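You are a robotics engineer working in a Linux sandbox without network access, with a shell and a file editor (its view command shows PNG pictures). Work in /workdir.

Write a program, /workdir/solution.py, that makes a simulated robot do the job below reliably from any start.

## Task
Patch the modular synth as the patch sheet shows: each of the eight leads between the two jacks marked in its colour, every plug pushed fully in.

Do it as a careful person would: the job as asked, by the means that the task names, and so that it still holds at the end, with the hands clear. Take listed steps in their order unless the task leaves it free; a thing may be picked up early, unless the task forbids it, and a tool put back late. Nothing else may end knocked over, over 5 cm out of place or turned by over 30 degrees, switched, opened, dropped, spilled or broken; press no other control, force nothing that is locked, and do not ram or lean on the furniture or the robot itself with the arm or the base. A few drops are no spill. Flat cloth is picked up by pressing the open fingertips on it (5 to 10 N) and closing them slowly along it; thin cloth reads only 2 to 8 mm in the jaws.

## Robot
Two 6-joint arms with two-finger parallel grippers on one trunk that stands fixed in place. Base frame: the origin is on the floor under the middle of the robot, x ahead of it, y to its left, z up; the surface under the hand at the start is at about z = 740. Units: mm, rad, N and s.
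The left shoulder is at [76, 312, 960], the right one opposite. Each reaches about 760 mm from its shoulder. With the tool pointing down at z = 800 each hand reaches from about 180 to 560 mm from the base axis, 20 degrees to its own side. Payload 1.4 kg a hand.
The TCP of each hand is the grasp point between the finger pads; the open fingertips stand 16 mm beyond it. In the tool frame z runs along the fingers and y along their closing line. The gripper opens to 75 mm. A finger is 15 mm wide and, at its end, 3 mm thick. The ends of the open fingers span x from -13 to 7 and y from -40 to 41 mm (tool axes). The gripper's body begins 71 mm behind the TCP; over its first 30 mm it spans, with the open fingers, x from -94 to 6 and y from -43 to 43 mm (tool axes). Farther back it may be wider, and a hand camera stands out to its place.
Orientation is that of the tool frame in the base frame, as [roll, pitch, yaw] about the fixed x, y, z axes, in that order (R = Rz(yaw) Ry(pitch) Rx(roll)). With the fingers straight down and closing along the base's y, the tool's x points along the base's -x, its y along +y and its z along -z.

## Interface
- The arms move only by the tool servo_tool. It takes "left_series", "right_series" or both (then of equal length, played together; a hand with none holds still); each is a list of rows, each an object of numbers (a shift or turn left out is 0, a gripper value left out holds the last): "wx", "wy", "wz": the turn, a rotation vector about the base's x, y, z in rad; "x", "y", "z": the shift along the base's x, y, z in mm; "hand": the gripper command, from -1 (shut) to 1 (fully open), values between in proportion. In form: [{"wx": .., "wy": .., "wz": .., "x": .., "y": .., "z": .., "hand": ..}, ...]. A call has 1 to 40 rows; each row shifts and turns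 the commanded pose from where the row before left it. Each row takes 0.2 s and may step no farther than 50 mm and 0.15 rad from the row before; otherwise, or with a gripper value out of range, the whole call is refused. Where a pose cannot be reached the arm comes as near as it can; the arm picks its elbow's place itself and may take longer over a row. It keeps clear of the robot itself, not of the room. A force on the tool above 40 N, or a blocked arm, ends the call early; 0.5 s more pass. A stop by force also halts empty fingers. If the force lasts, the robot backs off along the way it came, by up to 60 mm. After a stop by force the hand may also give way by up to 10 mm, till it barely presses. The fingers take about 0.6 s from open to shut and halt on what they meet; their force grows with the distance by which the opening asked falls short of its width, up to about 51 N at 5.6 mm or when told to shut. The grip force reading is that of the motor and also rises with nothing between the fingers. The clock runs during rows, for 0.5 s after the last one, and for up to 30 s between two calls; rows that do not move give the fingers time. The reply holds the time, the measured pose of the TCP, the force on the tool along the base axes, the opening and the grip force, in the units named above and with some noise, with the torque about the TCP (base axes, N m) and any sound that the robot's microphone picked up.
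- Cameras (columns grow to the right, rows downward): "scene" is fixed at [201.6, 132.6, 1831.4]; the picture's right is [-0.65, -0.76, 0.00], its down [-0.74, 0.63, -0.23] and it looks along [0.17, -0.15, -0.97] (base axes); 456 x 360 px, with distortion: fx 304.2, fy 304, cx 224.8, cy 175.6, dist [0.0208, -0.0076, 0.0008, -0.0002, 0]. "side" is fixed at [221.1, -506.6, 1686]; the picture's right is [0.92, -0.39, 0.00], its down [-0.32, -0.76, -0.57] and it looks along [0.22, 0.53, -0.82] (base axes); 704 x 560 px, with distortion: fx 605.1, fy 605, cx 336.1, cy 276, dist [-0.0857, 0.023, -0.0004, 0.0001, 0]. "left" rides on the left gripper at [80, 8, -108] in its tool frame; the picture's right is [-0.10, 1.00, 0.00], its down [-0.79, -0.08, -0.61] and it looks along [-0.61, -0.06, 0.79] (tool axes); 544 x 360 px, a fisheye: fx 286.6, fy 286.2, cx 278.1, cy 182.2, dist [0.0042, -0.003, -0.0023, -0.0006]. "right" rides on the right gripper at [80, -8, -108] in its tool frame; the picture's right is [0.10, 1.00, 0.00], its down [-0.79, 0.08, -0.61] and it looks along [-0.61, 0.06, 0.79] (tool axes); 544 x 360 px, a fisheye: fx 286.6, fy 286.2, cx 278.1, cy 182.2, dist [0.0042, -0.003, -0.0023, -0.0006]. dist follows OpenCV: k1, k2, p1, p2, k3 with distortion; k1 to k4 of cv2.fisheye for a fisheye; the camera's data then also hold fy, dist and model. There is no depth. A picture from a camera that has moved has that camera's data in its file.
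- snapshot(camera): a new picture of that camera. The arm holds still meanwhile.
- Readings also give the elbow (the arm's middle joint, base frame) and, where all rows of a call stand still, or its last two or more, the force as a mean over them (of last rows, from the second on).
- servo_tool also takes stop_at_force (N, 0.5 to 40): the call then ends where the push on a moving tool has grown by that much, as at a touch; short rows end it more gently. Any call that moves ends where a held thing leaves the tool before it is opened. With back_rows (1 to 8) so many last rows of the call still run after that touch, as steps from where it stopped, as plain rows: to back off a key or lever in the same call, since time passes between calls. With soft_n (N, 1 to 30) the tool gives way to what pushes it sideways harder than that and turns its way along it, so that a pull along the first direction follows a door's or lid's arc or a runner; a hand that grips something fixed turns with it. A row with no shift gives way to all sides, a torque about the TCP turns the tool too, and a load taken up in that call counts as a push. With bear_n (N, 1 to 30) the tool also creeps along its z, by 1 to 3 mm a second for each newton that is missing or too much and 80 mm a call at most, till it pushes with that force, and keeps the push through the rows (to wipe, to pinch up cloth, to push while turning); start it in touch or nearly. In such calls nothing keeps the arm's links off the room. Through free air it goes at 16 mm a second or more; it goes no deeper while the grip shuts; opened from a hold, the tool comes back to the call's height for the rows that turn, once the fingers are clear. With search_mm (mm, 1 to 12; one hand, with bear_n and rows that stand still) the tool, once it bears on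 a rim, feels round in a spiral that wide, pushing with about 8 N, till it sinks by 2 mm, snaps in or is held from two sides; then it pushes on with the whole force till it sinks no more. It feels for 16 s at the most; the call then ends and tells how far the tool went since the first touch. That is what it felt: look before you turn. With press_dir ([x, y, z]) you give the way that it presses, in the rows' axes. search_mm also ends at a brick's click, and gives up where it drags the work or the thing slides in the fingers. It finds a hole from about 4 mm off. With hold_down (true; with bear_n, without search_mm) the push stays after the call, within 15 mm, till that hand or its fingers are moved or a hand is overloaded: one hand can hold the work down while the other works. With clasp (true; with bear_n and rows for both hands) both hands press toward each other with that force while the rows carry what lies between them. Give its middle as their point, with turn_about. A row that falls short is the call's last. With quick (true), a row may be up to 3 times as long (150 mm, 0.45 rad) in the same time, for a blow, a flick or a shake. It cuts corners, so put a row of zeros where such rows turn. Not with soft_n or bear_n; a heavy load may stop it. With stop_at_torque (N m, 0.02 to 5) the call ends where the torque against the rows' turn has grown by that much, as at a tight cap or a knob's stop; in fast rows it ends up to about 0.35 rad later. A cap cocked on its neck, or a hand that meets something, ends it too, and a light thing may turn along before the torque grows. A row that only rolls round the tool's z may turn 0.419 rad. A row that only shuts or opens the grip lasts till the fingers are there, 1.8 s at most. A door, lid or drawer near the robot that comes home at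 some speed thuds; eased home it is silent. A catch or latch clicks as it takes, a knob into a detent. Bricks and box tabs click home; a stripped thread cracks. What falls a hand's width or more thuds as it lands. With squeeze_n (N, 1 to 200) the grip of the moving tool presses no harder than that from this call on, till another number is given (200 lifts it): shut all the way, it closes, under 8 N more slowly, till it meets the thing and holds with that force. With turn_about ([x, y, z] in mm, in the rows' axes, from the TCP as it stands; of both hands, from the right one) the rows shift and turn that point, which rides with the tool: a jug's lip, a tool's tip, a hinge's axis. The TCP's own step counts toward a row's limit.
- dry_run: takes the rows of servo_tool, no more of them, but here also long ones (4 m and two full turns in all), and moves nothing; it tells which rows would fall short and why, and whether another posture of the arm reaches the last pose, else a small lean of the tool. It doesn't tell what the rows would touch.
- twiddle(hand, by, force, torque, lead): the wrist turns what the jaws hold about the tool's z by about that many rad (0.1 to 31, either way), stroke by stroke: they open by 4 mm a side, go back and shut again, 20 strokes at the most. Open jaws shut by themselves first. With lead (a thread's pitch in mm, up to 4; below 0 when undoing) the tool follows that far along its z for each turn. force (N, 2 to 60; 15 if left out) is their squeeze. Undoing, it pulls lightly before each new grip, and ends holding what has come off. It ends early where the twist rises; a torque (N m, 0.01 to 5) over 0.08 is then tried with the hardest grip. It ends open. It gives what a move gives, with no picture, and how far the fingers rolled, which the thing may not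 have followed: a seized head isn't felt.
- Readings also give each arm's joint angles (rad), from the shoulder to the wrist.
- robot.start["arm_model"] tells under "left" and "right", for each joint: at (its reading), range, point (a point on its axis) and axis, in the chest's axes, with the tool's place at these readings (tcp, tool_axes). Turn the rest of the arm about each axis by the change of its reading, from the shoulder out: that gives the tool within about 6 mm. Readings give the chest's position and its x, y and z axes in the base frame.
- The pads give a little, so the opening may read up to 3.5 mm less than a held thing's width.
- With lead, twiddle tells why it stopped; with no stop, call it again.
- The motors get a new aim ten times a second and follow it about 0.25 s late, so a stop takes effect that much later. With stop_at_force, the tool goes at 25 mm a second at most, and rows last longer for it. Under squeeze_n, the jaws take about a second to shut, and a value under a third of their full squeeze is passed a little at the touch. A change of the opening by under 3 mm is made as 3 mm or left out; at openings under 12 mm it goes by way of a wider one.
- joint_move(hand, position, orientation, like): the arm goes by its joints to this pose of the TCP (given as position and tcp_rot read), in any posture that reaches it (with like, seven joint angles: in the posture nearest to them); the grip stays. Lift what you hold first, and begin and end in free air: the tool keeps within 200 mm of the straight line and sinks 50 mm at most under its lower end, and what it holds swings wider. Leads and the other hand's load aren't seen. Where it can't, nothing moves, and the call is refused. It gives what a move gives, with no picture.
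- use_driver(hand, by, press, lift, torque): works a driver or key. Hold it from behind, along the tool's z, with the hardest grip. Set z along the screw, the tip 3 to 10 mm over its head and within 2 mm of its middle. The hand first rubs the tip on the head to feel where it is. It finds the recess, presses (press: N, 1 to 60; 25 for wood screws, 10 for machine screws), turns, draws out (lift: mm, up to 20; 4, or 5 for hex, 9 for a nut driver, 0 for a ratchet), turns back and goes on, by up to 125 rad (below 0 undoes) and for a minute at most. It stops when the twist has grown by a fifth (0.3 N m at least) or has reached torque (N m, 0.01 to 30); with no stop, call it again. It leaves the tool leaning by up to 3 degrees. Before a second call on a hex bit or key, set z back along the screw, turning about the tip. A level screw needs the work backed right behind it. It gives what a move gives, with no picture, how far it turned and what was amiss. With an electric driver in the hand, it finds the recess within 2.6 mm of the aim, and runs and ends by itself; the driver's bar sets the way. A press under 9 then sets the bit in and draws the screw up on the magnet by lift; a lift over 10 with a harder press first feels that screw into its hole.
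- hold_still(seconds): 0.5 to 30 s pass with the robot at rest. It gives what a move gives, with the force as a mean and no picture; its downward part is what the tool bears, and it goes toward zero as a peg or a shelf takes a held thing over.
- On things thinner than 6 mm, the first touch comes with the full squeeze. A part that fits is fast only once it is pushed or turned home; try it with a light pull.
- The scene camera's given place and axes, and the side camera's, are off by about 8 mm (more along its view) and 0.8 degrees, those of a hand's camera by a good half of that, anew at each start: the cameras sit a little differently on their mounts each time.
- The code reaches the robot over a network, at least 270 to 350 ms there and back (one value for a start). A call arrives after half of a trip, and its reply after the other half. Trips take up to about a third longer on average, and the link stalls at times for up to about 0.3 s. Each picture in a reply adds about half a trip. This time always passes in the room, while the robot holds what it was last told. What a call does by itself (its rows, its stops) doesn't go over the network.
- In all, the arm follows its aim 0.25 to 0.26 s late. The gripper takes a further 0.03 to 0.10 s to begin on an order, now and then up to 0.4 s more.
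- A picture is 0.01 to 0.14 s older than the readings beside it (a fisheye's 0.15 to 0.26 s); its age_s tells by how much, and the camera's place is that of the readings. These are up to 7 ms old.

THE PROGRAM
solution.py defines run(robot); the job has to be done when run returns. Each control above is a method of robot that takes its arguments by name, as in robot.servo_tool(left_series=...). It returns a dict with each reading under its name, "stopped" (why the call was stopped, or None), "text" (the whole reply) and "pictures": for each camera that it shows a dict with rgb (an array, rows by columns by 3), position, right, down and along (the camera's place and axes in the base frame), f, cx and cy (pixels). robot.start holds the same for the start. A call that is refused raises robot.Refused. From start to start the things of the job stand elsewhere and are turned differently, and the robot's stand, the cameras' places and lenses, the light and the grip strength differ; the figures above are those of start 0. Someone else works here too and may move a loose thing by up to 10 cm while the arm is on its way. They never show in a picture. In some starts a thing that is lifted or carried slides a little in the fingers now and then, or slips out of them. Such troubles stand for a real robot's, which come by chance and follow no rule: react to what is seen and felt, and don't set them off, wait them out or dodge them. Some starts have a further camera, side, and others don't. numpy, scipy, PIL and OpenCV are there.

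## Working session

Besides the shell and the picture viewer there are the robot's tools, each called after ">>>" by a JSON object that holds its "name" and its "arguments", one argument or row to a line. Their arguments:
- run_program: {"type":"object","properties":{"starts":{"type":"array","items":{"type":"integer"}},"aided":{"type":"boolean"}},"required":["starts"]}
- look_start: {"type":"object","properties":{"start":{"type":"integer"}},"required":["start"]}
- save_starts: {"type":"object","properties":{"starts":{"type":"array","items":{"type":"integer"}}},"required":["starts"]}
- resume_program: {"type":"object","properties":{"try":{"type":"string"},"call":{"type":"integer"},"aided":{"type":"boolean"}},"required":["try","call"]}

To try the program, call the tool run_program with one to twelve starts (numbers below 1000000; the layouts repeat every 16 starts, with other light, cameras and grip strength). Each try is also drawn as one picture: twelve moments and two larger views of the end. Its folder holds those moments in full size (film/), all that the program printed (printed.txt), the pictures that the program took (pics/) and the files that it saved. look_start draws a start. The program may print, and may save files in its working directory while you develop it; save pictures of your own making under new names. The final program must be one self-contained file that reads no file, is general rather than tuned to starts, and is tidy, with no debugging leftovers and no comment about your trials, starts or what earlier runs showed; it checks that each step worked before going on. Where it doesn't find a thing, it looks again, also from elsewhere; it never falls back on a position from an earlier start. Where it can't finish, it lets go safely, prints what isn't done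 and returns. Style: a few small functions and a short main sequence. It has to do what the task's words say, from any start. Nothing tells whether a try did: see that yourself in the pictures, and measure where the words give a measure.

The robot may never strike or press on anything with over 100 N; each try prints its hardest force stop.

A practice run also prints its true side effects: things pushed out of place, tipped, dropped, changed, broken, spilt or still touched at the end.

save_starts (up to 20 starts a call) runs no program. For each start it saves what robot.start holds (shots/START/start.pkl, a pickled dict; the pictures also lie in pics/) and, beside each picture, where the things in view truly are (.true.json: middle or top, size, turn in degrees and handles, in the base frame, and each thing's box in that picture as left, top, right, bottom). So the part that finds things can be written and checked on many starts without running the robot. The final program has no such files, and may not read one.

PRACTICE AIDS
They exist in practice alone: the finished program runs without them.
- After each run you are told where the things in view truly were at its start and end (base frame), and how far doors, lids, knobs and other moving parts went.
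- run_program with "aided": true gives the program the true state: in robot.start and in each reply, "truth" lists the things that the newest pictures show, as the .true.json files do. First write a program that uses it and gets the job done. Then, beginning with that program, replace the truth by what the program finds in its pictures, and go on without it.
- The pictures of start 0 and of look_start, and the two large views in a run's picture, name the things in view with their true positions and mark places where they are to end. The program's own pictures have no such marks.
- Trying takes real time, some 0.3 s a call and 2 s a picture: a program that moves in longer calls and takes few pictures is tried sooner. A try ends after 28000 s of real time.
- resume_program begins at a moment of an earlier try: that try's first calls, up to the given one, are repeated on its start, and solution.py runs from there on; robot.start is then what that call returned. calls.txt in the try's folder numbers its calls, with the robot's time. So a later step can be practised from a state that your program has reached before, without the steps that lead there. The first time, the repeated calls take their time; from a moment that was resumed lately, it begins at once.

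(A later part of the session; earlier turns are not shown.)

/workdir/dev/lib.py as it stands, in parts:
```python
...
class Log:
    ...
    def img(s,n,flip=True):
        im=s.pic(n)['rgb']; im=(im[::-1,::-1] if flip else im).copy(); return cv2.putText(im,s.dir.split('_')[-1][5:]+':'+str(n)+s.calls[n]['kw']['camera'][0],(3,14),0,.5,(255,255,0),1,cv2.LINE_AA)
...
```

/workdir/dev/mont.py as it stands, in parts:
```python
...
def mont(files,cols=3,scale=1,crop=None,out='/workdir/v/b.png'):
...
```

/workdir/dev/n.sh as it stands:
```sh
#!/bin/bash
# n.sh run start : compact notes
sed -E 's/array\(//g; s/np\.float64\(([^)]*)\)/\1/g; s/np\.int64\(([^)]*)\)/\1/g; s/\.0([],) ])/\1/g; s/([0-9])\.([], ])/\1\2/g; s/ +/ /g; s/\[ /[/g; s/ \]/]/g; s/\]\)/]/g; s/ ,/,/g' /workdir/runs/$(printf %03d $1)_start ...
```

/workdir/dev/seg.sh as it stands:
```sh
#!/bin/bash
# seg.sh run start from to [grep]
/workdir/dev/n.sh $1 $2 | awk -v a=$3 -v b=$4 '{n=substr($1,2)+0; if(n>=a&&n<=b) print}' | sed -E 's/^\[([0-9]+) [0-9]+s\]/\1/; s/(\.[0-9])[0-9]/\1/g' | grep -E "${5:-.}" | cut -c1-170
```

>>> {"name": "run_program", "arguments": {
  "starts": [40,43,44,45,47,48,50,53,57,62]
}}

```text
start 40: the program ran to its end; ended at 5151 s after 2846 calls; force stops 17, the hardest at 54 N; side effects: modular was pushed out of place; picture: runs/033_start40/film.png
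truly, at the start (base frame, mm): red synth lead middle [593.0, 281.0, 743.0]; red patch plug middle [551.0, 188.0, 745.0], turned -13.0 degrees; red patch plug middle [588.0, 179.0, 745.0], turned -13.0 degrees; orange synth lead middle [692.0, -367.0, 742.0]; orange patch plug middle [636.0, -282.0, 745.0], turned -149.0 degrees; orange patch plug middle [673.0, -267.0, 745.0], turned -113.0 degrees; yellow synth lead middle [354.0, -263.0, 742.0]; yellow patch plug middle [381.0, -164.0, 745.0], turned -28.0 degrees; yellow patch plug middle [417.0, -183.0, 745.0], turned -27.0 degrees; green synth lead middle [393.0, 219.0, 743.0]; green patch plug middle [368.0, 121.0, 745.0], turned -11.0 degrees; green patch plug middle [408.0, 120.0, 745.0], turned -175.0 degrees; blue synth lead middle [622.0, 305.0, 743.0]; blue patch plug middle [654.0, 207.0, 745.0], turned -77.0 degrees; blue patch plug middle [672.0, 220.0, 745.0], turned 19.0 degrees; purple synth lead middle [516.0, -386.0, 742.0]
truly, at the end (base frame, mm): red synth lead middle [357.0, 101.0, 806.0]; red patch plug middle [329.0, 117.0, 803.0], turned 178.0 degrees; red patch plug middle [289.0, 134.0, 803.0], turned -171.0 degrees; orange synth lead middle [333.0, 90.0, 816.0]; orange patch plug middle [351.0, 37.0, 803.0], turned -176.0 degrees; orange patch plug middle [282.0, 160.0, 803.0], turned -129.0 degrees; yellow synth lead middle [336.0, 79.0, 806.0]; yellow patch plug middle [333.0, 26.0, 797.0], turned 31.0 degrees; yellow patch plug middle [332.0, 61.0, 800.0], turned 4.0 degrees; green synth lead middle [340.0, 47.0, 808.0]; green patch plug middle [359.0, 11.0, 803.0], turned 124.0 degrees; green patch plug middle [304.0, 81.0, 803.0], turned 34.0 degrees; blue synth lead middle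 [341.0, 30.0, 820.0]; blue patch plug middle [319.0, 28.0, 803.0], turned -142.0 degrees; blue patch plug middle [374.0, -42.0, 803.0], turned -3.0 degrees; purple synth lead middle [386.0, -43.0, 824.0]
Not patched: yellow

start 43: the program ran to its end; ended at 3111 s after 1791 calls; force stops 0; side effects: none; picture: runs/033_start43/film.png
truly, at the start (base frame, mm): red synth lead middle [521.0, 349.0, 742.0]; red patch plug middle [527.0, 253.0, 745.0], turned -157.0 degrees; red patch plug middle [556.0, 250.0, 745.0], turned 13.0 degrees; orange synth lead middle [613.0, -375.0, 742.0]; orange patch plug middle [616.0, -273.0, 745.0], turned 176.0 degrees; orange patch plug middle [655.0, -282.0, 745.0], turned -148.0 degrees; yellow synth lead middle [417.0, -256.0, 742.0]; yellow patch plug middle [365.0, -167.0, 745.0], turned -155.0 degrees; yellow patch plug middle [403.0, -154.0, 745.0], turned -134.0 degrees; green synth lead middle [450.0, 348.0, 742.0]; green patch plug middle [432.0, 244.0, 745.0], turned 179.0 degrees; green patch plug middle [469.0, 252.0, 745.0], turned 177.0 degrees; blue synth lead middle [665.0, 360.0, 742.0]; blue patch plug middle [647.0, 259.0, 745.0], turned -11.0 degrees; blue patch plug middle [687.0, 260.0, 745.0], turned -18.0 degrees; purple synth lead middle [455.0, -350.0, 744.0]
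truly, at the end (base frame, mm): red synth lead middle [572.0, 99.0, 823.0]; red patch plug middle [506.0, 84.0, 803.0], turned 180.0 degrees; red patch plug middle [543.0, 62.0, 803.0], turned 164.0 degrees; orange synth lead middle [578.0, 62.0, 836.0]; orange patch plug middle [555.0, -20.0, 803.0], turned 42.0 degrees; orange patch plug middle [502.0, 111.0, 803.0], turned 54.0 degrees; yellow synth lead middle [560.0, -4.0, 820.0]; yellow patch plug middle [510.0, 57.0, 803.0], turned -28.0 degrees; yellow patch plug middle [551.0, 8.0, 803.0], turned 53.0 degrees; green synth lead middle [567.0, -6.0, 833.0]; green patch plug middle [560.0, -47.0, 803.0], turned 161.0 degrees; green patch plug middle [514.0, 30.0, 803.0], turned -36.0 degrees; blue synth lead middle [547.0, -36.0, 826.0]; blue patch plug middle [568.0, -101.0, 803.0], turned 149.0 degrees; blue patch plug middle [522.0, -25.0, 803.0], turned 53.0 degrees; purple synth lead middle [578.0, -99.0, 825.0]
All leads are patched.

start 44: the program ran to its end; ended at 2418 s after 1584 calls; force stops 0; side effects: none; picture: runs/033_start44/film.png
truly, at the start (base frame, mm): red synth lead middle [510.0, 140.0, 742.0]; red patch plug middle [510.0, 38.0, 745.0], turned -162.0 degrees; red patch plug middle [549.0, 45.0, 745.0], turned 2.0 degrees; orange synth lead middle [599.0, -542.0, 742.0]; orange patch plug middle [596.0, -440.0, 745.0], turned 179.0 degrees; orange patch plug middle [636.0, -447.0, 745.0], turned -145.0 degrees; yellow synth lead middle [346.0, -553.0, 742.0]; yellow patch plug middle [351.0, -451.0, 745.0], turned 150.0 degrees; yellow patch plug middle [389.0, -461.0, 745.0], turned -164.0 degrees; green synth lead middle [390.0, 120.0, 743.0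]; green patch plug middle [427.0, 23.0, 745.0], turned -149.0 degrees; green patch plug middle [459.0, 48.0, 745.0], turned -150.0 degrees; blue synth lead middle [633.0, 128.0, 742.0]; blue patch plug middle [659.0, 29.0, 745.0], turned 13.0 degrees; blue patch plug middle [695.0, 46.0, 745.0], turned 6.0 degrees; purple synth lead middle [335.0, -444.0, 743.0]
truly, at the end (base frame, mm): red synth lead middle [530.0, -135.0, 830.0]; red patch plug middle [506.0, -110.0, 803.0], turned 133.0 degrees; red patch plug middle [473.0, -81.0, 803.0], turned -175.0 degrees; orange synth lead middle [541.0, -130.0, 842.0]; orange patch plug middle [501.0, -192.0, 803.0], turned 9.0 degrees; orange patch plug middle [475.0, -53.0, 803.0], turned -11.0 degrees; yellow synth lead middle [543.0, -141.0, 825.0]; yellow patch plug middle [502.0, -165.0, 803.0], turned 7.0 degrees; yellow patch plug middle [472.0, -108.0, 803.0], turned 74.0 degrees; green synth lead middle [481.0, -147.0, 829.0]; green patch plug middle [499.0, -220.0, 803.0], turned -171.0 degrees; green patch plug middle [470.0, -136.0, 803.0], turned -13.0 degrees; blue synth lead middle [540.0, -224.0, 844.0]; blue patch plug middle [467.0, -190.0, 803.0], turned 148.0 degrees; blue patch plug middle [497.0, -275.0, 803.0], turned -162.0 degrees; purple synth lead middle [525.0, -293.0, 829.0]
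All leads are patched.

start 45: the program ran to its end; ended at 2509 s after 1602 calls; force stops 4, the hardest at 61 N; side effects: none; picture: runs/033_start45/film.png
truly, at the start (base frame, mm): red synth lead middle [553.0, 449.0, 742.0]; red patch plug middle [513.0, 355.0, 745.0], turned 175.0 degrees; red patch plug middle [553.0, 347.0, 745.0], turned -20.0 degrees; orange synth lead middle [617.0, -237.0, 742.0]; orange patch plug middle [580.0, -141.0, 745.0], turned -161.0 degrees; orange patch plug middle [619.0, -135.0, 745.0], turned -126.0 degrees; yellow synth lead middle [422.0, -154.0, 742.0]; yellow patch plug middle [370.0, -65.0, 745.0], turned -156.0 degrees; yellow patch plug middle [409.0, -52.0, 745.0], turned -138.0 degrees; green synth lead middle [372.0, 331.0, 742.0]; green patch plug middle [338.0, 232.0, 745.0], turned -11.0 degrees; green patch plug middle [378.0, 232.0, 745.0], turned -13.0 degrees; blue synth lead middle [660.0, 465.0, 742.0]; blue patch plug middle [620.0, 371.0, 745.0], turned -24.0 degrees; blue patch plug middle [659.0, 362.0, 745.0], turned -31.0 degrees; purple synth lead middle [456.0, -266.0, 743.0]
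truly, at the end (base frame, mm): red synth lead middle [567.0, 190.0, 824.0]; red patch plug middle [556.0, 203.0, 803.0], turned 166.0 degrees; red patch plug middle [524.0, 233.0, 803.0], turned -37.0 degrees; orange synth lead middle [542.0, 170.0, 827.0]; orange patch plug middle [549.0, 121.0, 803.0], turned 13.0 degrees; orange patch plug middle [526.0, 260.0, 803.0], turned 150.0 degrees; yellow synth lead middle [564.0, 181.0, 834.0]; yellow patch plug middle [551.0, 148.0, 803.0], turned 36.0 degrees; yellow patch plug middle [522.0, 206.0, 803.0], turned -159.0 degrees; green synth lead middle [578.0, 137.0, 861.0]; green patch plug middle [547.0, 93.0, 803.0], turned 171.0 degrees; green patch plug middle [520.0, 178.0, 803.0], turned 164.0 degrees; blue synth lead middle [578.0, 95.0, 848.0]; blue patch plug middle [543.0, 39.0, 803.0], turned 163.0 degrees; blue patch plug middle [516.0, 123.0, 803.0], turned -154.0 degrees; purple synth lead middle [579.0, 55.0, 841.0]
All leads are patched.

start 47: the program ran to its end; ended at 2165 s after 1421 calls; force stops 1, the hardest at 40 N; side effects: none; picture: runs/033_start47/film.png
truly, at the start (base frame, mm): red synth lead middle [513.0, 413.0, 742.0]; red patch plug middle [506.0, 311.0, 745.0], turned -166.0 degrees; red patch plug middle [545.0, 316.0, 745.0], turned -2.0 degrees; orange synth lead middle [617.0, -294.0, 742.0]; orange patch plug middle [597.0, -193.0, 745.0], turned -171.0 degrees; orange patch plug middle [637.0, -194.0, 745.0], turned -135.0 degrees; yellow synth lead middle [476.0, -362.0, 744.0]; yellow patch plug middle [449.0, -263.0, 745.0], turned -101.0 degrees; yellow patch plug middle [489.0, -261.0, 745.0], turned -104.0 degrees; green synth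 lead middle [418.0, 393.0, 742.0]; green patch plug middle [432.0, 292.0, 745.0], turned -4.0 degrees; green patch plug middle [469.0, 305.0, 745.0], turned -148.0 degrees; blue synth lead middle [667.0, 393.0, 742.0]; blue patch plug middle [613.0, 307.0, 745.0], turned -33.0 degrees; blue patch plug middle [650.0, 292.0, 745.0], turned -40.0 degrees; purple synth lead middle [396.0, -285.0, 742.0]
truly, at the end (base frame, mm): red synth lead middle [544.0, 173.0, 824.0]; red patch plug middle [473.0, 168.0, 803.0], turned 156.0 degrees; red patch plug middle [510.0, 145.0, 803.0], turned 158.0 degrees; orange synth lead middle [514.0, 110.0, 826.0]; orange patch plug middle [520.0, 63.0, 803.0], turned 20.0 degrees; orange patch plug middle [470.0, 195.0, 803.0], turned -144.0 degrees; yellow synth lead middle [550.0, 133.0, 821.0]; yellow patch plug middle [516.0, 90.0, 803.0], turned 36.0 degrees; yellow patch plug middle [476.0, 141.0, 803.0], turned -30.0 degrees; green synth lead middle [549.0, 88.0, 850.0]; green patch plug middle [523.0, 36.0, 803.0], turned 168.0 degrees; green patch plug middle [479.0, 114.0, 803.0], turned -132.0 degrees; blue synth lead middle [510.0, 49.0, 826.0]; blue patch plug middle [529.0, -19.0, 803.0], turned 143.0 degrees; blue patch plug middle [486.0, 59.0, 803.0], turned 22.0 degrees; purple synth lead middle [534.0, -48.0, 822.0]
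All leads are patched.

start 48: the program ran to its end; ended at 2300 s after 1413 calls; force stops 0; side effects: none; picture: runs/033_start48/film.png
truly, at the start (base frame, mm): red synth lead middle [517.0, 327.0, 742.0]; red patch plug middle [497.0, 227.0, 745.0], turned -174.0 degrees; red patch plug middle [537.0, 226.0, 745.0], turned -9.0 degrees; orange synth lead middle [568.0, -351.0, 743.0]; orange patch plug middle [593.0, -254.0, 745.0], turned 154.0 degrees; orange patch plug middle [628.0, -268.0, 745.0], turned 154.0 degrees; yellow synth lead middle [360.0, -310.0, 743.0]; yellow patch plug middle [340.0, -208.0, 745.0], turned -125.0 degrees; yellow patch plug middle [378.0, -211.0, 745.0], turned -178.0 degrees; green synth lead middle [374.0, 250.0, 744.0]; green patch plug middle [379.0, 148.0, 745.0], turned -155.0 degrees; green patch plug middle [417.0, 160.0, 745.0], turned 19.0 degrees; blue synth lead middle [582.0, 378.0, 742.0]; blue patch plug middle [587.0, 276.0, 745.0], turned 2.0 degrees; blue patch plug middle [626.0, 286.0, 745.0], turned -5.0 degrees; purple synth lead middle [349.0, -211.0, 742.0]
truly, at the end (base frame, mm): red synth lead middle [589.0, 120.0, 825.0]; red patch plug middle [520.0, 125.0, 803.0], turned 158.0 degrees; red patch plug middle [550.0, 93.0, 803.0], turned 147.0 degrees; orange synth lead middle [582.0, 70.0, 834.0]; orange patch plug middle [539.0, 11.0, 803.0], turned 25.0 degrees; orange patch plug middle [524.0, 152.0, 803.0], turned -21.0 degrees; yellow synth lead middle [539.0, 34.0, 823.0]; yellow patch plug middle [516.0, 97.0, 803.0], turned -36.0 degrees; yellow patch plug middle [543.0, 38.0, 803.0], turned 33.0 degrees; green synth lead middle [582.0, 26.0, 854.0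]; green patch plug middle [513.0, 70.0, 803.0], turned 175.0 degrees; green patch plug middle [536.0, -16.0, 803.0], turned 153.0 degrees; blue synth lead middle [535.0, -29.0, 827.0]; blue patch plug middle [529.0, -71.0, 803.0], turned 135.0 degrees; blue patch plug middle [506.0, 16.0, 803.0], turned 42.0 degrees; purple synth lead middle [566.0, -60.0, 832.0]
All leads are patched.

start 50: the program ran to its end; ended at 2247 s after 1414 calls; force stops 0; side effects: none; picture: runs/033_start50/film.png
truly, at the start (base frame, mm): red synth lead middle [486.0, 377.0, 742.0]; red patch plug middle [500.0, 275.0, 745.0], turned -154.0 degrees; red patch plug middle [538.0, 289.0, 745.0], turned 10.0 degrees; orange synth lead middle [588.0, -379.0, 743.0]; orange patch plug middle [585.0, -278.0, 745.0], turned 174.0 degrees; orange patch plug middle [623.0, -281.0, 745.0], turned 172.0 degrees; yellow synth lead middle [346.0, -294.0, 742.0]; yellow patch plug middle [339.0, -192.0, 745.0], turned -179.0 degrees; yellow patch plug middle [379.0, -197.0, 745.0], turned -143.0 degrees; green synth lead middle [335.0, 237.0, 742.0]; green patch plug middle [332.0, 135.0, 745.0], turned -13.0 degrees; green patch plug middle [371.0, 142.0, 745.0], turned -158.0 degrees; blue synth lead middle [663.0, 370.0, 742.0]; blue patch plug middle [605.0, 286.0, 745.0], turned -36.0 degrees; blue patch plug middle [641.0, 270.0, 745.0], turned -43.0 degrees; purple synth lead middle [408.0, -317.0, 742.0]
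truly, at the end (base frame, mm): red synth lead middle [575.0, 118.0, 822.0]; red patch plug middle [548.0, 87.0, 803.0], turned 147.0 degrees; red patch plug middle [512.0, 112.0, 803.0], turned 25.0 degrees; orange synth lead middle [526.0, 47.0, 818.0]; orange patch plug middle [554.0, 4.0, 803.0], turned 18.0 degrees; orange patch plug middle [510.0, 139.0, 803.0], turned 164.0 degrees; yellow synth lead middle [565.0, 63.0, 833.0]; yellow patch plug middle [552.0, 32.0, 803.0], turned 44.0 degrees; yellow patch plug middle [514.0, 84.0, 803.0], turned -175.0 degrees; green synth lead middle [580.0, 9.0, 849.0]; green patch plug middle [556.0, -23.0, 803.0], turned 176.0 degrees; green patch plug middle [516.0, 57.0, 803.0], turned 162.0 degrees; blue synth lead middle [551.0, -56.0, 821.0]; blue patch plug middle [560.0, -78.0, 803.0], turned 169.0 degrees; blue patch plug middle [520.0, 2.0, 803.0], turned 1.0 degrees; purple synth lead middle [600.0, -71.0, 817.0]
All leads are patched.

start 53: the program ran to its end; ended at 3183 s after 1713 calls; force stops 0; side effects: none; picture: runs/033_start53/film.png
truly, at the start (base frame, mm): red synth lead middle [441.0, 232.0, 742.0]; red patch plug middle [391.0, 143.0, 745.0], turned 169.0 degrees; red patch plug middle [429.0, 130.0, 745.0], turned -27.0 degrees; orange synth lead middle [687.0, -337.0, 742.0]; orange patch plug middle [686.0, -234.0, 745.0], turned 179.0 degrees; orange patch plug middle [725.0, -241.0, 745.0], turned -145.0 degrees; yellow synth lead middle [410.0, -382.0, 742.0]; yellow patch plug middle [350.0, -299.0, 745.0], turned -66.0 degrees; yellow patch plug middle [386.0, -282.0, 745.0], turned -135.0 degrees; green synth lead middle [518.0, 368.0, 745.0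]; green patch plug middle [492.0, 271.0, 745.0], turned -96.0 degrees; green patch plug middle [505.0, 270.0, 745.0], turned -99.0 degrees; blue synth lead middle [541.0, 356.0, 742.0]; blue patch plug middle [589.0, 262.0, 745.0], turned 34.0 degrees; blue patch plug middle [603.0, 284.0, 745.0], turned -152.0 degrees; purple synth lead middle [352.0, -266.0, 742.0]
truly, at the end (base frame, mm): red synth lead middle [554.0, 93.0, 845.0]; red patch plug middle [526.0, 111.0, 803.0], turned 163.0 degrees; red patch plug middle [491.0, 137.0, 803.0], turned -70.0 degrees; orange synth lead middle [512.0, 113.0, 829.0]; orange patch plug middle [530.0, 29.0, 803.0], turned 43.0 degrees; orange patch plug middle [490.0, 165.0, 803.0], turned -16.0 degrees; yellow synth lead middle [521.0, 78.0, 831.0]; yellow patch plug middle [528.0, 56.0, 803.0], turned 56.0 degrees; yellow patch plug middle [492.0, 110.0, 803.0], turned 146.0 degrees; green synth lead middle [547.0, 41.0, 870.0]; green patch plug middle [531.0, 1.0, 803.0], turned 164.0 degrees; green patch plug middle [493.0, 82.0, 803.0], turned -115.0 degrees; blue synth lead middle [565.0, -27.0, 829.0]; blue patch plug middle [496.0, 27.0, 803.0], turned 56.0 degrees; blue patch plug middle [533.0, -54.0, 803.0], turned 144.0 degrees; purple synth lead middle [551.0, -92.0, 833.0]
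All leads are patched.

start 57: the program ran to its end; ended at 2358 s after 1544 calls; force stops 0; side effects: none; picture: runs/033_start57/film.png
truly, at the start (base frame, mm): red synth lead middle [516.0, 363.0, 742.0]; red patch plug middle [511.0, 260.0, 745.0], turned -165.0 degrees; red patch plug middle [551.0, 266.0, 745.0], turned -1.0 degrees; orange synth lead middle [622.0, -337.0, 742.0]; orange patch plug middle [613.0, -234.0, 745.0], turned 178.0 degrees; orange patch plug middle [652.0, -239.0, 745.0], turned -180.0 degrees; yellow synth lead middle [400.0, -232.0, 742.0]; yellow patch plug middle [375.0, -133.0, 745.0], turned -166.0 degrees; yellow patch plug middle [414.0, -130.0, 745.0], turned -151.0 degrees; green synth lead middle [425.0, 263.0, 742.0]; green patch plug middle [393.0, 165.0, 745.0], turned 0.0 degrees; green patch plug middle [433.0, 164.0, 745.0], turned -170.0 degrees; blue synth lead middle [623.0, 334.0, 742.0]; blue patch plug middle [626.0, 231.0, 745.0], turned 0.0 degrees; blue patch plug middle [665.0, 240.0, 745.0], turned -7.0 degrees; purple synth lead middle [397.0, -299.0, 743.0]
truly, at the end (base frame, mm): red synth lead middle [543.0, 124.0, 826.0]; red patch plug middle [532.0, 97.0, 803.0], turned 144.0 degrees; red patch plug middle [500.0, 126.0, 803.0], turned -22.0 degrees; orange synth lead middle [541.0, 88.0, 828.0]; orange patch plug middle [528.0, 15.0, 803.0], turned 17.0 degrees; orange patch plug middle [501.0, 154.0, 803.0], turned 2.0 degrees; yellow synth lead middle [521.0, 41.0, 816.0]; yellow patch plug middle [530.0, 42.0, 803.0], turned 45.0 degrees; yellow patch plug middle [498.0, 99.0, 803.0], turned 117.0 degrees; green synth lead middle [552.0, 39.0, 871.0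]; green patch plug middle [527.0, -13.0, 803.0], turned 165.0 degrees; green patch plug middle [497.0, 71.0, 803.0], turned -176.0 degrees; blue synth lead middle [558.0, -31.0, 843.0]; blue patch plug middle [525.0, -68.0, 803.0], turned 166.0 degrees; blue patch plug middle [494.0, 16.0, 803.0], turned -165.0 degrees; purple synth lead middle [532.0, -40.0, 836.0]
All leads are patched.

start 62: the program ran to its end; ended at 2413 s after 1612 calls; force stops 0; side effects: none; picture: runs/033_start62/film.png
truly, at the start (base frame, mm): red synth lead middle [556.0, 306.0, 742.0]; red patch plug middle [553.0, 207.0, 745.0], turned -167.0 degrees; red patch plug middle [592.0, 207.0, 745.0], turned 5.0 degrees; orange synth lead middle [701.0, -427.0, 742.0]; orange patch plug middle [662.0, -339.0, 745.0], turned -168.0 degrees; orange patch plug middle [685.0, -323.0, 745.0], turned -163.0 degrees; yellow synth lead middle [370.0, -312.0, 742.0]; yellow patch plug middle [368.0, -210.0, 745.0], turned 179.0 degrees; yellow patch plug middle [408.0, -217.0, 745.0], turned -145.0 degrees; green synth lead middle [484.0, 309.0, 742.0]; green patch plug middle [482.0, 204.0, 745.0], turned -174.0 degrees; green patch plug middle [516.0, 217.0, 745.0], turned -174.0 degrees; blue synth lead middle [646.0, 310.0, 742.0]; blue patch plug middle [649.0, 207.0, 745.0], turned 0.0 degrees; blue patch plug middle [688.0, 216.0, 745.0], turned -6.0 degrees; purple synth lead middle [510.0, -418.0, 742.0]
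truly, at the end (base frame, mm): red synth lead middle [535.0, 19.0, 831.0]; red patch plug middle [512.0, 40.0, 803.0], turned 138.0 degrees; red patch plug middle [473.0, 60.0, 803.0], turned -57.0 degrees; orange synth lead middle [501.0, 32.0, 842.0]; orange patch plug middle [529.0, -41.0, 803.0], turned -57.0 degrees; orange patch plug middle [468.0, 87.0, 803.0], turned -7.0 degrees; yellow synth lead middle [508.0, -28.0, 809.0]; yellow patch plug middle [523.0, -14.0, 803.0], turned 32.0 degrees; yellow patch plug middle [479.0, 33.0, 803.0], turned 137.0 degrees; green synth lead middle [527.0, -48.0, 828.0]; green patch plug middle [534.0, -68.0, 803.0], turned 132.0 degrees; green patch plug middle [484.0, 6.0, 803.0], turned -54.0 degrees; blue synth lead middle [550.0, -111.0, 828.0]; blue patch plug middle [545.0, -122.0, 803.0], turned 176.0 degrees; blue patch plug middle [495.0, -48.0, 803.0], turned -177.0 degrees; purple synth lead middle [555.0, -146.0, 826.0]
All leads are patched.
```

```bash
cd /workdir; cat dev/s2.sh; dev/n.sh 33 40 | grep -E "STOP|SETBACK|DONE|take |relocate|heard|lay " | cut -c1-190 | head -90
```

```text
#!/bin/bash
# s2.sh run start : only the takes that didn't go smoothly
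/workdir/dev/n.sh $1 $2 | grep -E "take |DONE|SETBACK|STOP|relocate|end real|Error|File|heard [^s]|] wall [0-9]" | sed -E 's/^\[([0-9]+) [0-9]+s\]/\1/; s/SETBACK (next_step )?/!! /; s/DONE [a-z]+ \(.*\) /ok /; s/take //; s/\(([01]), ([0-9]+)\)/\1.\2/; s/ True//; s/\[.[a-z]+.\] //; s/ left/ L/; s/ right/ R/; s/stopped in row//; s/the force on the tool passed its limit at//; s/the plug //' | cut -c1-46 | awk '{if($2=="ok" && p!="" && $1-pn<100){p="";next} if(p!="")printf "%s;",p; p=""; if($4~/^[01]\./){p=$0;pn=$1} else printf "%s;",$0}'; echo
[37 83s] take red left (1, 2) [41 141]
[98 179s] heard snap
[105 188s] DONE red (1, 2) True
[110 201s] take red left (0, 1) [-44 10]
[165 285s] heard snap
[172 294s] DONE red (0, 1) True
[175 304s] take yellow right (1, 4) [-78 -182]
[236 398s] heard snap
[243 407s] DONE yellow (1, 4) True
[269 465s] take yellow left (0, 2) [-39 92]
[364 602s] SETBACK next_step ['yellow'] the plug cannot be brought to the jack as it is held
[365 605s] lay [441.35 129.19 744.5] 68.91 0 5.29
[379 634s] take yellow left (0, 2) [-41 107]
[440 722s] heard snap
[447 731s] DONE yellow (0, 2) True
[450 741s] relocate orange right
[461 758s] lay [402.3 138.27 744.5] -110.05 -0 6.54
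[475 796s] take orange left (1, 5) [-97 137]
[508 860s] SETBACK next_step ['orange'] the lead did not stay in the fingers
[518 886s] take orange left (1, 5) [-110 2]
[591 996s] STOP stopped in row 6 (left hand): the force on the tool passed its limit at 40 N (the readings are from after the stop); the commanded pose is now the mea
[591 996s] SETBACK next_step ['orange'] a move was stopped
[608 1026s] SETBACK next_step ['orange'] the plug does not stand in its jack
[623 1073s] take orange left (1, 5) [31 -7]
[637 1104s] heard pop, pop
[818 1353s] SETBACK next_step ['orange'] the hole was not found
[819 1355s] lay [402.3 138.27 744.5] -110.05 25.78 9.58
[837 1402s] take orange left (1, 5) [11 233]
[851 1429s] SETBACK next_step ['orange'] the plug was missed
[858 1444s] take orange left (1, 5) [-53 197]
[886 1494s] SETBACK next_step ['orange'] the plug cannot be brought to the jack as it is held
[887 1496s] lay [402.3 138.27 744.5] -110.05 -0 7.94
[903 1541s] take orange left (1, 5) [-37 173]
[933 1594s] SETBACK next_step ['orange'] the plug cannot be brought to the jack as it is held
[934 1596s] lay [402.3 138.27 744.5] -110.05 0 7.9
[955 1648s] take orange left (1, 5) [-51 164]
[1024 1757s] heard snap
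[1031 1766s] DONE orange (1, 5) True
[1036 1780s] take orange right (0, 0) [-18 53]
[1101 1872s] heard snap
[1108 1881s] DONE orange (0, 0) True
[1111 1891s] take green left (1, 6) [-106 198]
[1183 1993s] heard snap
[1190 2003s] DONE green (1, 6) True
[1195 2017s] relocate green right
[1207 2037s] lay [388.17 -150.26 744.5] -71.64 11.46 5.96
[1223 2067s] take green right (0, 3) [-61 -89]
[1291 2164s] heard snap
[1298 2173s] DONE green (0, 3) True
[1301 2183s] relocate blue left
[1313 2201s] lay [402.3 138.27 744.5] -110.05 0 6.06
[1327 2234s] take blue left (1, 8) [-56 261]
[1389 2325s] heard snap
[1396 2335s] DONE blue (1, 8) True
[1401 2351s] take blue right (0, 5) [-32 -80]
[1542 2539s] heard snap
[1549 2553s] DONE blue (0, 5) True
[1551 2557s] take purple right (1, 9) [31 -140]
[1608 2645s] heard snap
[1615 2654s] DONE purple (1, 9) True
[1619 2662s] take purple right (0, 7) [-55 60]
[1748 2836s] heard snap
[1755 2846s] DONE purple (0, 7) True
[1757 2849s] take black right (0, 8) [107 -168]
[1820 2948s] heard snap
[1827 2962s] DONE black (0, 8) True
[1837 2990s] relocate black right
[1849 3012s] lay [390.72 -206.08 744.5] -71.6 0 6.9
[1863 3042s] take black left (1, 10) [-67 -89]
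[1938 3153s] heard snap
[1945 3163s] DONE black (1, 10) True
[1947 3167s] take pink left (0, 6) [-36 289]
[2008 3258s] heard snap
[2015 3268s] DONE pink (0, 6) True
[2020 3281s] take pink right (1, 11) [-60 -2]
[2145 3459s] heard snap
[2152 3468s] DONE pink (1, 11) True
[2174 3521s] SETBACK next_step ['yellow'] the plug does not stand in its jack
[2188 3540s] SETBACK next_step ['yellow'] the plug does not stand in its jack
[2197 3565s] take yellow left (1, 4) [-8 215]
[2291 3711s] SETBACK next_step ['yellow'] the plug cannot be brought to the jack as it is held
[2292 3714s] lay [402.3 138.27 744.5] -110.05 11.46 4.4
[2310 3751s] take yellow left (1, 4) [-38 125]
[2322 3771s] SETBACK next_step ['yellow'] the plug was missed
[2331 3795s] take yellow left (1, 4) [-27 144]
[2389 3898s] SETBACK next_step ['yellow'] the hole was not found
[2390 3901s] lay [402.3 138.27 744.5] -110.05 11.46 4.32
[2412 3954s] take yellow left (1, 4) [-63 157]
[2474 4070s] STOP stopped in row 1 (left hand): the held thing left the tool; the commanded pose is now the measured one
[2474 4070s] SETBACK next_step ['yellow'] a move was stopped
```

View /workdir/runs/033_start40/film.png

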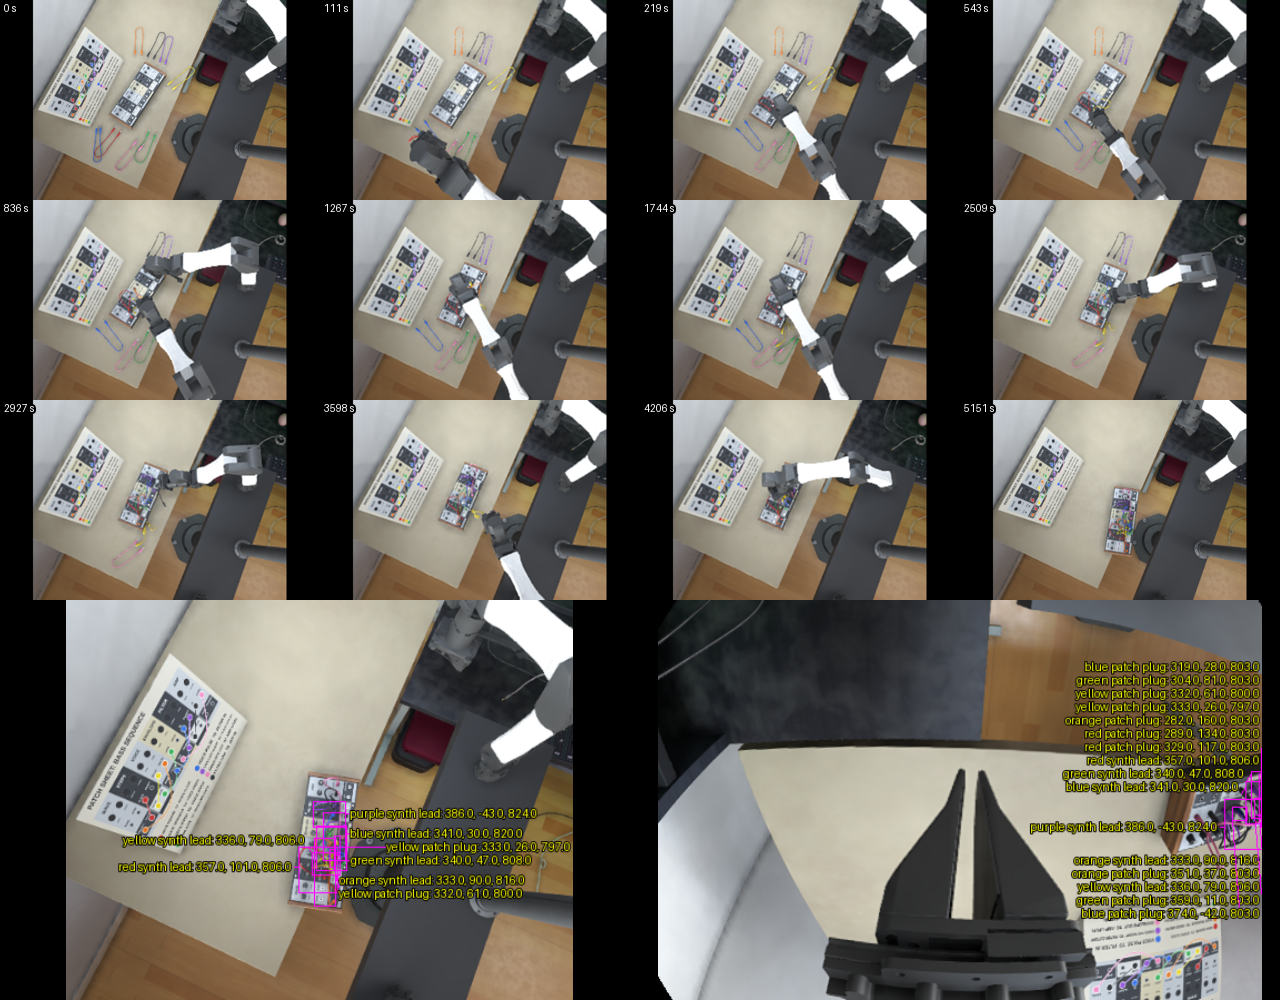

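```bash
cd /workdir; dev/seg.sh 33 40 475 660 | cut -c1-175; dev/s2.sh 33 45; dev/s2.sh 33 47
```

```text
475 found orange [([401, 142, 744], -104, 0, 0.9), ([503, 221, 744], -18, 0, 0.8)] [] None
475 take orange left (1, 5) [-97 137]
479 closer [-1.9 -0.9 -0.0] 6.6 0.9
481 closer [1.4 1.2 0.0] 0 1.0
483 down 11.4 -1.2 [1.2 -0.3 4.3] -0.0
484 down 10.6 -0.3 [0.2 0.4 4.7] -0.0
485 down 10.2 0.0 [0.5 0.4 6.8] 0.1
486 opening 7.7 tip [15.8 0 28.5] slant 54 cost 1.0 way [-0 0 -1] short 10.2 16 twist -0.2
490 plan (1, 5) left az -30.5 lean 52 cost 0.6 eye 33.8
503 held [158, 160, 161] [157, 159, 157, 155] 243.0
503 side -0.0 0.6 1 9.5 3 0.1 []
504 plan (1, 5) left az -30.5 lean 52 cost 0.6 eye 33.8
508 SETBACK next_step ['orange'] the lead did not stay in the fingers
512 calibrate [0.0 -0.0 0] -0 [-3 0.5 -0.4 3.3 -0.6 -3.7 2.9 -0.1 -0.8 -2.9 0.7 0.8] [23, 19]
515 met 151 []
518 met 138 [0.8]
518 found orange [([370, 66, 744], 138, 0, 0.8), ([375, 9, 744], 57, 0, 0.8)] [] None
518 take orange left (1, 5) [-110 2]
523 closer [-1.3 0.5 0.0] 1.2 0.8
525 closer [-1.1 -2 -0.0] 1.1 0.8
527 down 5.1 -0.3 [-2.7 3.8 1.3] -0.0
528 down 4.8 -0.2 [0.5 -2.5 3.8] -0.1
529 down 4.1 -0.1 [0.1 -4.1 5.7] -0.3
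530 opening 8.2 tip [16.4 0 28.7] slant 54.3 cost 0.9 way [0 0 -1] short 4.1 16 twist -1.2
534 plan (1, 5) left az -30.5 lean 52.3 cost 0.6 eye 33.5
547 held [153, 159, 159] [153, 152, 152, 151] 238.9
547 side 0.4 0.8 1 0.2 1.5 0.6 []
547 plan (1, 5) left az -30.5 lean 53.8 cost 0.7 eye 30.2
549 hover [0.5 0.2 3.9]
551 hover [1.3 -0.0 2.3]
553 hover [1.5 -0.1 2.1]
555 hover [2.2 1.3 1.8]
558 push True [0.3 1.2 -0.3] cmd [0 0 -4.5] felt [1.3 -1.3 3.6] 0 []
560 push True [0.9 -0.2 -3.0] cmd [0 0 -9] felt [3.4 -2.6 5.2] 0 []
562 push True [0.4 0.0 -7.0] cmd [1.0 -0.7 -13.5] felt [5.3 -4.4 7.4] 0 []
566 upright 20.0
569 regrip [-9.7 3.9 -0.4]
571 regrip [-7.9 2.4 -2.6]
573 regrip [-6.5 2 -4.9]
575 regrip [-6.3 1.4 -0.8]
579 push True [-3.7 2.6 -11.8] cmd [0 0 -4.5] felt [-3.4 0.3 2.8] 0 []
581 push True [-3.6 2.4 -11.9] cmd [-1.0 0.0 -9] felt [-0.2 -1.7 9.6] 0 []
583 push True [-3.6 2.6 -11.9] cmd [-1.0 -0.4 -13.5] felt [-7.2 4.4 8.6] 0 []
585 push True [-3.7 2.5 -11.9] cmd [-3.2 0.9 -18] felt [-4 1.1 10.4] 0 []
587 push True [-4.7 3.3 -11.8] cmd [-4.4 1.2 -22.5] felt [-2.7 -0.3 10.3] 1 []
591 STOP stopped in row 6 (left hand): the force on the tool passed its limit at 40 N (the readings are from after the stop); the commanded pose is now the mea
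591 SETBACK next_step ['orange'] a move was stopped
597 check synth 213 [0.6 -0.2 1.7]
597 calibrate [-0.3 -0.4 0] -0.0 [-2.9 0.5 -0.3 3.3 -0.6 -3.6 2.9 -0.2 -0.6 -3 0.7 0.8] [26, 20]
602 upright 20.0
605 regrip [-1.1 -0.6 2.1]
607 regrip [0.0 0.1 0.6]
608 SETBACK next_step ['orange'] the plug does not stand in its jack
611 calibrate [0.1 0.2 0] 0.0 [-3 0.5 -0.3 3.3 -0.6 -3.6 2.9 -0.2 -0.7 -3 0.7 0.8] [26, 22]
614 met 147 []
617 met 141 [0.6]
620 met 174 [0.6, 0.5, 0.5]
623 met 157 [0.6, 0.6, 0.5, 0.5, 0.5, 0.5]
623 found orange [([514, -14, 797], 43, 41, 0.6)] [] None
623 take orange left (1, 5) [31 -7]
628 closer [6.4 -7.4 2.4] 18.7 0.3
630 closer [-4.4 0.7 1.3] 0.2 0.4
632 down 6.3 1.8 [-1.5 1.4 0.3] 0.0
633 down 3.0 0.1 [2.3 -2.4 4] -0.0
634 down 2.5 -0.4 [1.8 -2.4 6.3] -0.0
635 opening 8.3 tip [15.7 0 31.2] slant 48.2 cost 3.0 way [-0.4 -0.4 -0.7] short 2.5 28 twist -0.2
637 heard pop, pop
639 plan (1, 5) left az -30.5 lean 48.2 cost 0.5 eye 44.7
652 held [127, 178, 182] [0, 0, 0, 0] 235.1
653 plan (1, 5) left az -30.5 lean 48.2 cost 0.5 eye 44.7
37 red L 1.2 [3 152];145 ok False;283 yellow L 0.2 [-64 98];294 !! the grip is too shallow;309 yellow L 0.2 [-75 117];495 !! the hole was not found;512 yellow L 0.2 [-61 92];516 !! is no longer there;523 relocate yellow L;528 STOP  3 (left hand):  48 N (the readings a;528 !! a move was stopped;537 relocate yellow L;542 STOP  3 (left hand):  54 N (the readings a;542 !! a move was stopped;549 relocate yellow L;574 yellow L 0.2 [-69 58];580 !! is no longer there;589 relocate yellow L;594 STOP  3 (left hand):  61 N (the readings a;594 !! a move was stopped;601 relocate yellow L;606 STOP  3 (left hand):  53 N (the readings a;606 !! a move was stopped;615 wall 17.65 L 5.03 [0.34 -0.01 -0.94] 5.63 ;621 !! the finger does not get behind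 the plug;628 relocate yellow L;1602 end real 5820.79;
381 orange L 0.0 [-79 25];532 ok;678 relocate blue L;705 blue L 1.8 [-81 220];767 STOP  3 (left hand):  40 N (the readings a;767 !! nudge [] a move was stopped;770 ok;775 relocate blue R;800 blue R 0.5 [-47 -97];947 ok;1084 black R 0.8 [61 -179];1210 ok False;1421 end real 5597.16;
```

```bash
cd /workdir/dev; cat > t105.py <<'E'
from lib import *
L=Log(sys.argv[1]); ns=[int(x) for x in sys.argv[2].split(',')]
mont([L.img(n) for n in ns],int(sys.argv[3]) if len(sys.argv)>3 else 3,float(sys.argv[4]) if len(sys.argv)>4 else 1)
E
cat mont.py | head -30; python t105.py 33:40 555,562,569,571,575,579,587,605,607; python - <<'E'
from lib import *
L=Log('33:40')
for n in range(562,596):
    c=L.calls[n]; r=c['r']
    if c['name']=='servo_tool':
        rows=c['kw'].get('left_series') or []
        print(n,len(rows),np.sum([[w.get(k,0) for k in 'x y z wx wy wz'.split()] for w in rows],0),[w['hand'] for w in rows if 'hand' in w],np.array(r['left_position']),r['left_force'],r['left_moment'],r['left_opening'],r.get('heard'))
    else: print(n,'look',L.looks[n]['met'],L.looks[n]['moved'])
E
```

```text
import sys,glob,os
from PIL import Image, ImageDraw
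def mont(files,cols=3,scale=1,crop=None,out='/workdir/v/b.png'):
    ims=[]
    for f in files:
        im=Image.open(f).convert('RGB') if isinstance(f,str) else Image.fromarray(f)
        if crop: im=im.crop(crop)
        im=im.resize((int(im.width*scale),int(im.height*scale)),Image.LANCZOS)
        if isinstance(f,str): ImageDraw.Draw(im).text((3,3),os.path.basename(f)[:-4],fill=(255,0,0))
        ims.append(im)
    w=max(i.width for i in ims); h=max(i.height for i in ims); cols=min(cols,len(ims))
    W=Image.new('RGB',(w*cols,h*((len(ims)+cols-1)//cols)))
    for i,im in enumerate(ims): W.paste(im,((i%cols)*w,(i//cols)*h))
    W.save(out)
def rundir(r):
    r=str(r).split(':'); return sorted(glob.glob(f'/workdir/runs/{int(r[0]):03d}_start'+(r[1] if len(r)>1 else '*')))[-1]
import pickle
def snaps(r):
    L=pickle.load(open(rundir(r)+'/log.pkl','rb'))
    out={}
    for n,name,kw,rep in L:
        if name=='snap': out[n]=dict(rep['pictures'][kw['c']],cam=kw['c'],tag=kw['tag'],state=kw['state'],truth=rep.get('truth'))
    return out
if __name__=='__main__':
    import cv2
    S=snaps(sys.argv[1]); ns=[int(n) for n in sys.argv[2].split(',')] if sys.argv[2]!='all' else list(S)
    crop=tuple(map(int,sys.argv[5].split(','))) if len(sys.argv)>5 else None
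    fs=[cv2.putText(S[n]['rgb'].copy(),str(n),((crop[0] if crop else 0)+3,(crop[1] if crop else 0)+12),0,.4,(255,0,0)) for n in ns]
    mont(fs,int(sys.argv[3]) if len(sys.argv)>3 else 3,float(sys.argv[4]) if len(sys.argv)>4 else 1,crop)
562 look 156 [ 0.16 -1.16  0.9 ]
563 5 [ 32.53 -21.76  39.87  -0.12  -0.17   0.02] [] [515.4 -33.  832.1] [-1.5, 2.2, 3.0] [-0.02, -0.05, -0.01] 8.2 None
564 2 [ 2.3  -2.1   4.5  -0.01 -0.01 -0.  ] [] [515.7 -33.2 833. ] [1.8, 0.2, 0.7] [-0.01, -0.02, 0.01] 8.2 None
565 1 [ 0.3 -0.2  0.9 -0.  -0.   0. ] [] [515.7 -33.2 833. ] [-0.3, 1.1, -0.7] [-0.07, -0.06, 0.0] 8.2 None
566 1 [0 0 0 0 0 0] [-0.4666666666666667] [515.1 -33.7 832.9] [-0.9, 0.0, -0.1] [0.04, -0.05, 0.01] 20.2 None
567 1 [0 0 0 0 0 0] [-0.4666666666666667] [515.1 -33.7 832.9] [-0.7, 0.3, 0.3] [0.04, -0.03, 0.05] 20.2 None
568 9 [12.18 -5.56  0.99  0.32  0.46  0.06] [] [519.9 -35.8 831.4] [-7.2, 3.8, 0.1] [-0.05, -0.05, -0.04] 20.1 None
569 look 170 [-2.05  0.81 -1.39]
570 4 [ 9.36 -4.36  0.96 -0.01 -0.04  0.01] [] [522.4 -37.4 829.9] [-5.2, 2.5, 0.6] [-0.06, -0.06, -0.02] 20.1 None
571 look 164 [-0.83 -0.03 -0.71]
572 4 [ 7.67 -2.74  3.22 -0.02 -0.03  0.01] [] [524.5 -37.2 828.2] [-6.2, 1.3, 0.4] [-0.03, -0.22, -0.03] 20.1 None
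573 look 171 [-0.68 -0.77 -0.46]
574 4 [ 6.3  -2.17  5.43 -0.02 -0.02 -0.  ] [] [525.2 -37.5 832.2] [-11.6, 4.8, -1.5] [-0.06, -0.16, 0.02] 20.1 None
575 look 171 [-0.59 -0.17  0.17]
576 3 [ 6.2  -1.7   1.25 -0.01 -0.02 -0.  ] [] [526.5 -38.2 829.5] [-2.1, -1.1, 1.0] [0.02, -0.07, 0.04] 20.1 None
577 1 [0 0 0 0 0 0] [-1.0] [528.2 -37.3 829.7] [-1.4, -2.5, 0.6] [0.03, 0.03, 0.03] 8.2 None
578 3 [-6.5   5.08 -7.61  0.02  0.02 -0.08] [] [528.3 -36.1 828.4] [-3.4, 0.3, 2.8] [0.04, 0.04, 0.01] 8.2 None
579 look 161 [0.29 0.24 0.17]
580 3 [-12.68   5.92 -10.19   0.03   0.04   0.08] [] [525.7 -36.5 826.7] [-0.2, -1.7, 9.6] [-0.05, 0.06, -0.03] 8.2 None
581 look 167 [ 1.72 -0.25  1.76]
582 3 [-6.64  2.86 -6.69  0.01  0.05 -0.08] [] [525.6 -36.2 825.5] [-7.2, 4.4, 8.6] [-0.01, -0.05, 0.02] 8.2 None
583 look 162 [0.62 0.36 1.07]
584 3 [-19.42  13.44  -9.73   0.07   0.08   0.08] [] [524.2 -36.4 824.3] [-4.0, 1.1, 10.4] [-0.16, -0.15, -0.06] 8.2 None
585 look 168 [ 1.27 -0.6   0.97]
586 3 [-13.85   8.35  -3.94   0.05   0.12  -0.08] [] [524.7 -35.8 823.5] [-2.7, -0.3, 10.3] [-0.13, -0.43, 0.04] 8.2 None
587 look 173 [-0.01  0.23  0.45]
588 5 [ 55.58 -34.16  31.96  -0.16  -0.23   0.01] [] [530.2 -37.9 828.7] [-10.8, 5.1, 0.4] [-0.07, -0.38, -0.03] 8.2 None
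589 2 [ 5.5  -2.1   5.2  -0.01 -0.02  0.  ] [] [531.3 -38.1 829.6] [-11.0, 5.3, 0.1] [-0.07, -0.29, -0.01] 8.2 None
590 1 [ 1.1 -0.2  0.9  0.   0.   0. ] [] [532.8 -39.2 829.9] [-10.6, 4.0, -3.7] [0.0, -0.21, 0.0] 8.2 None
591 6 [-0.77  0.52 19.94 -0.   -0.   -0.  ] [] [545.8 -44.4 843.2] [2.9, -2.0, -0.8] [0.02, 0.02, -0.01] 8.2 None
592 1 [0 0 0 0 0 0] [-0.19999999999999996] [545.  -46.1 843.5] [1.7, -1.1, 0.4] [0.06, -0.01, 0.03] 30.1 None
593 3 [-9.47  7.47 27.47 -0.   -0.    0.  ] [] [537.2 -38.2 871.2] [4.6, -2.9, -0.4] [0.04, 0.08, 0.02] 30.3 None
594 1 [-0.38  0.26 10.68 -0.   -0.   -0.  ] [] [538.8 -39.3 886.3] [-5.5, 3.8, -0.3] [-0.05, -0.01, -0.01] 30.3 None
595 23 [-261.24  493.32   89.72    0.18    0.4     0.62] [] [277.2 456.6 974.8] [0.1, -0.8, 0.2] [0.03, -0.01, 0.02] 30.3 None
```

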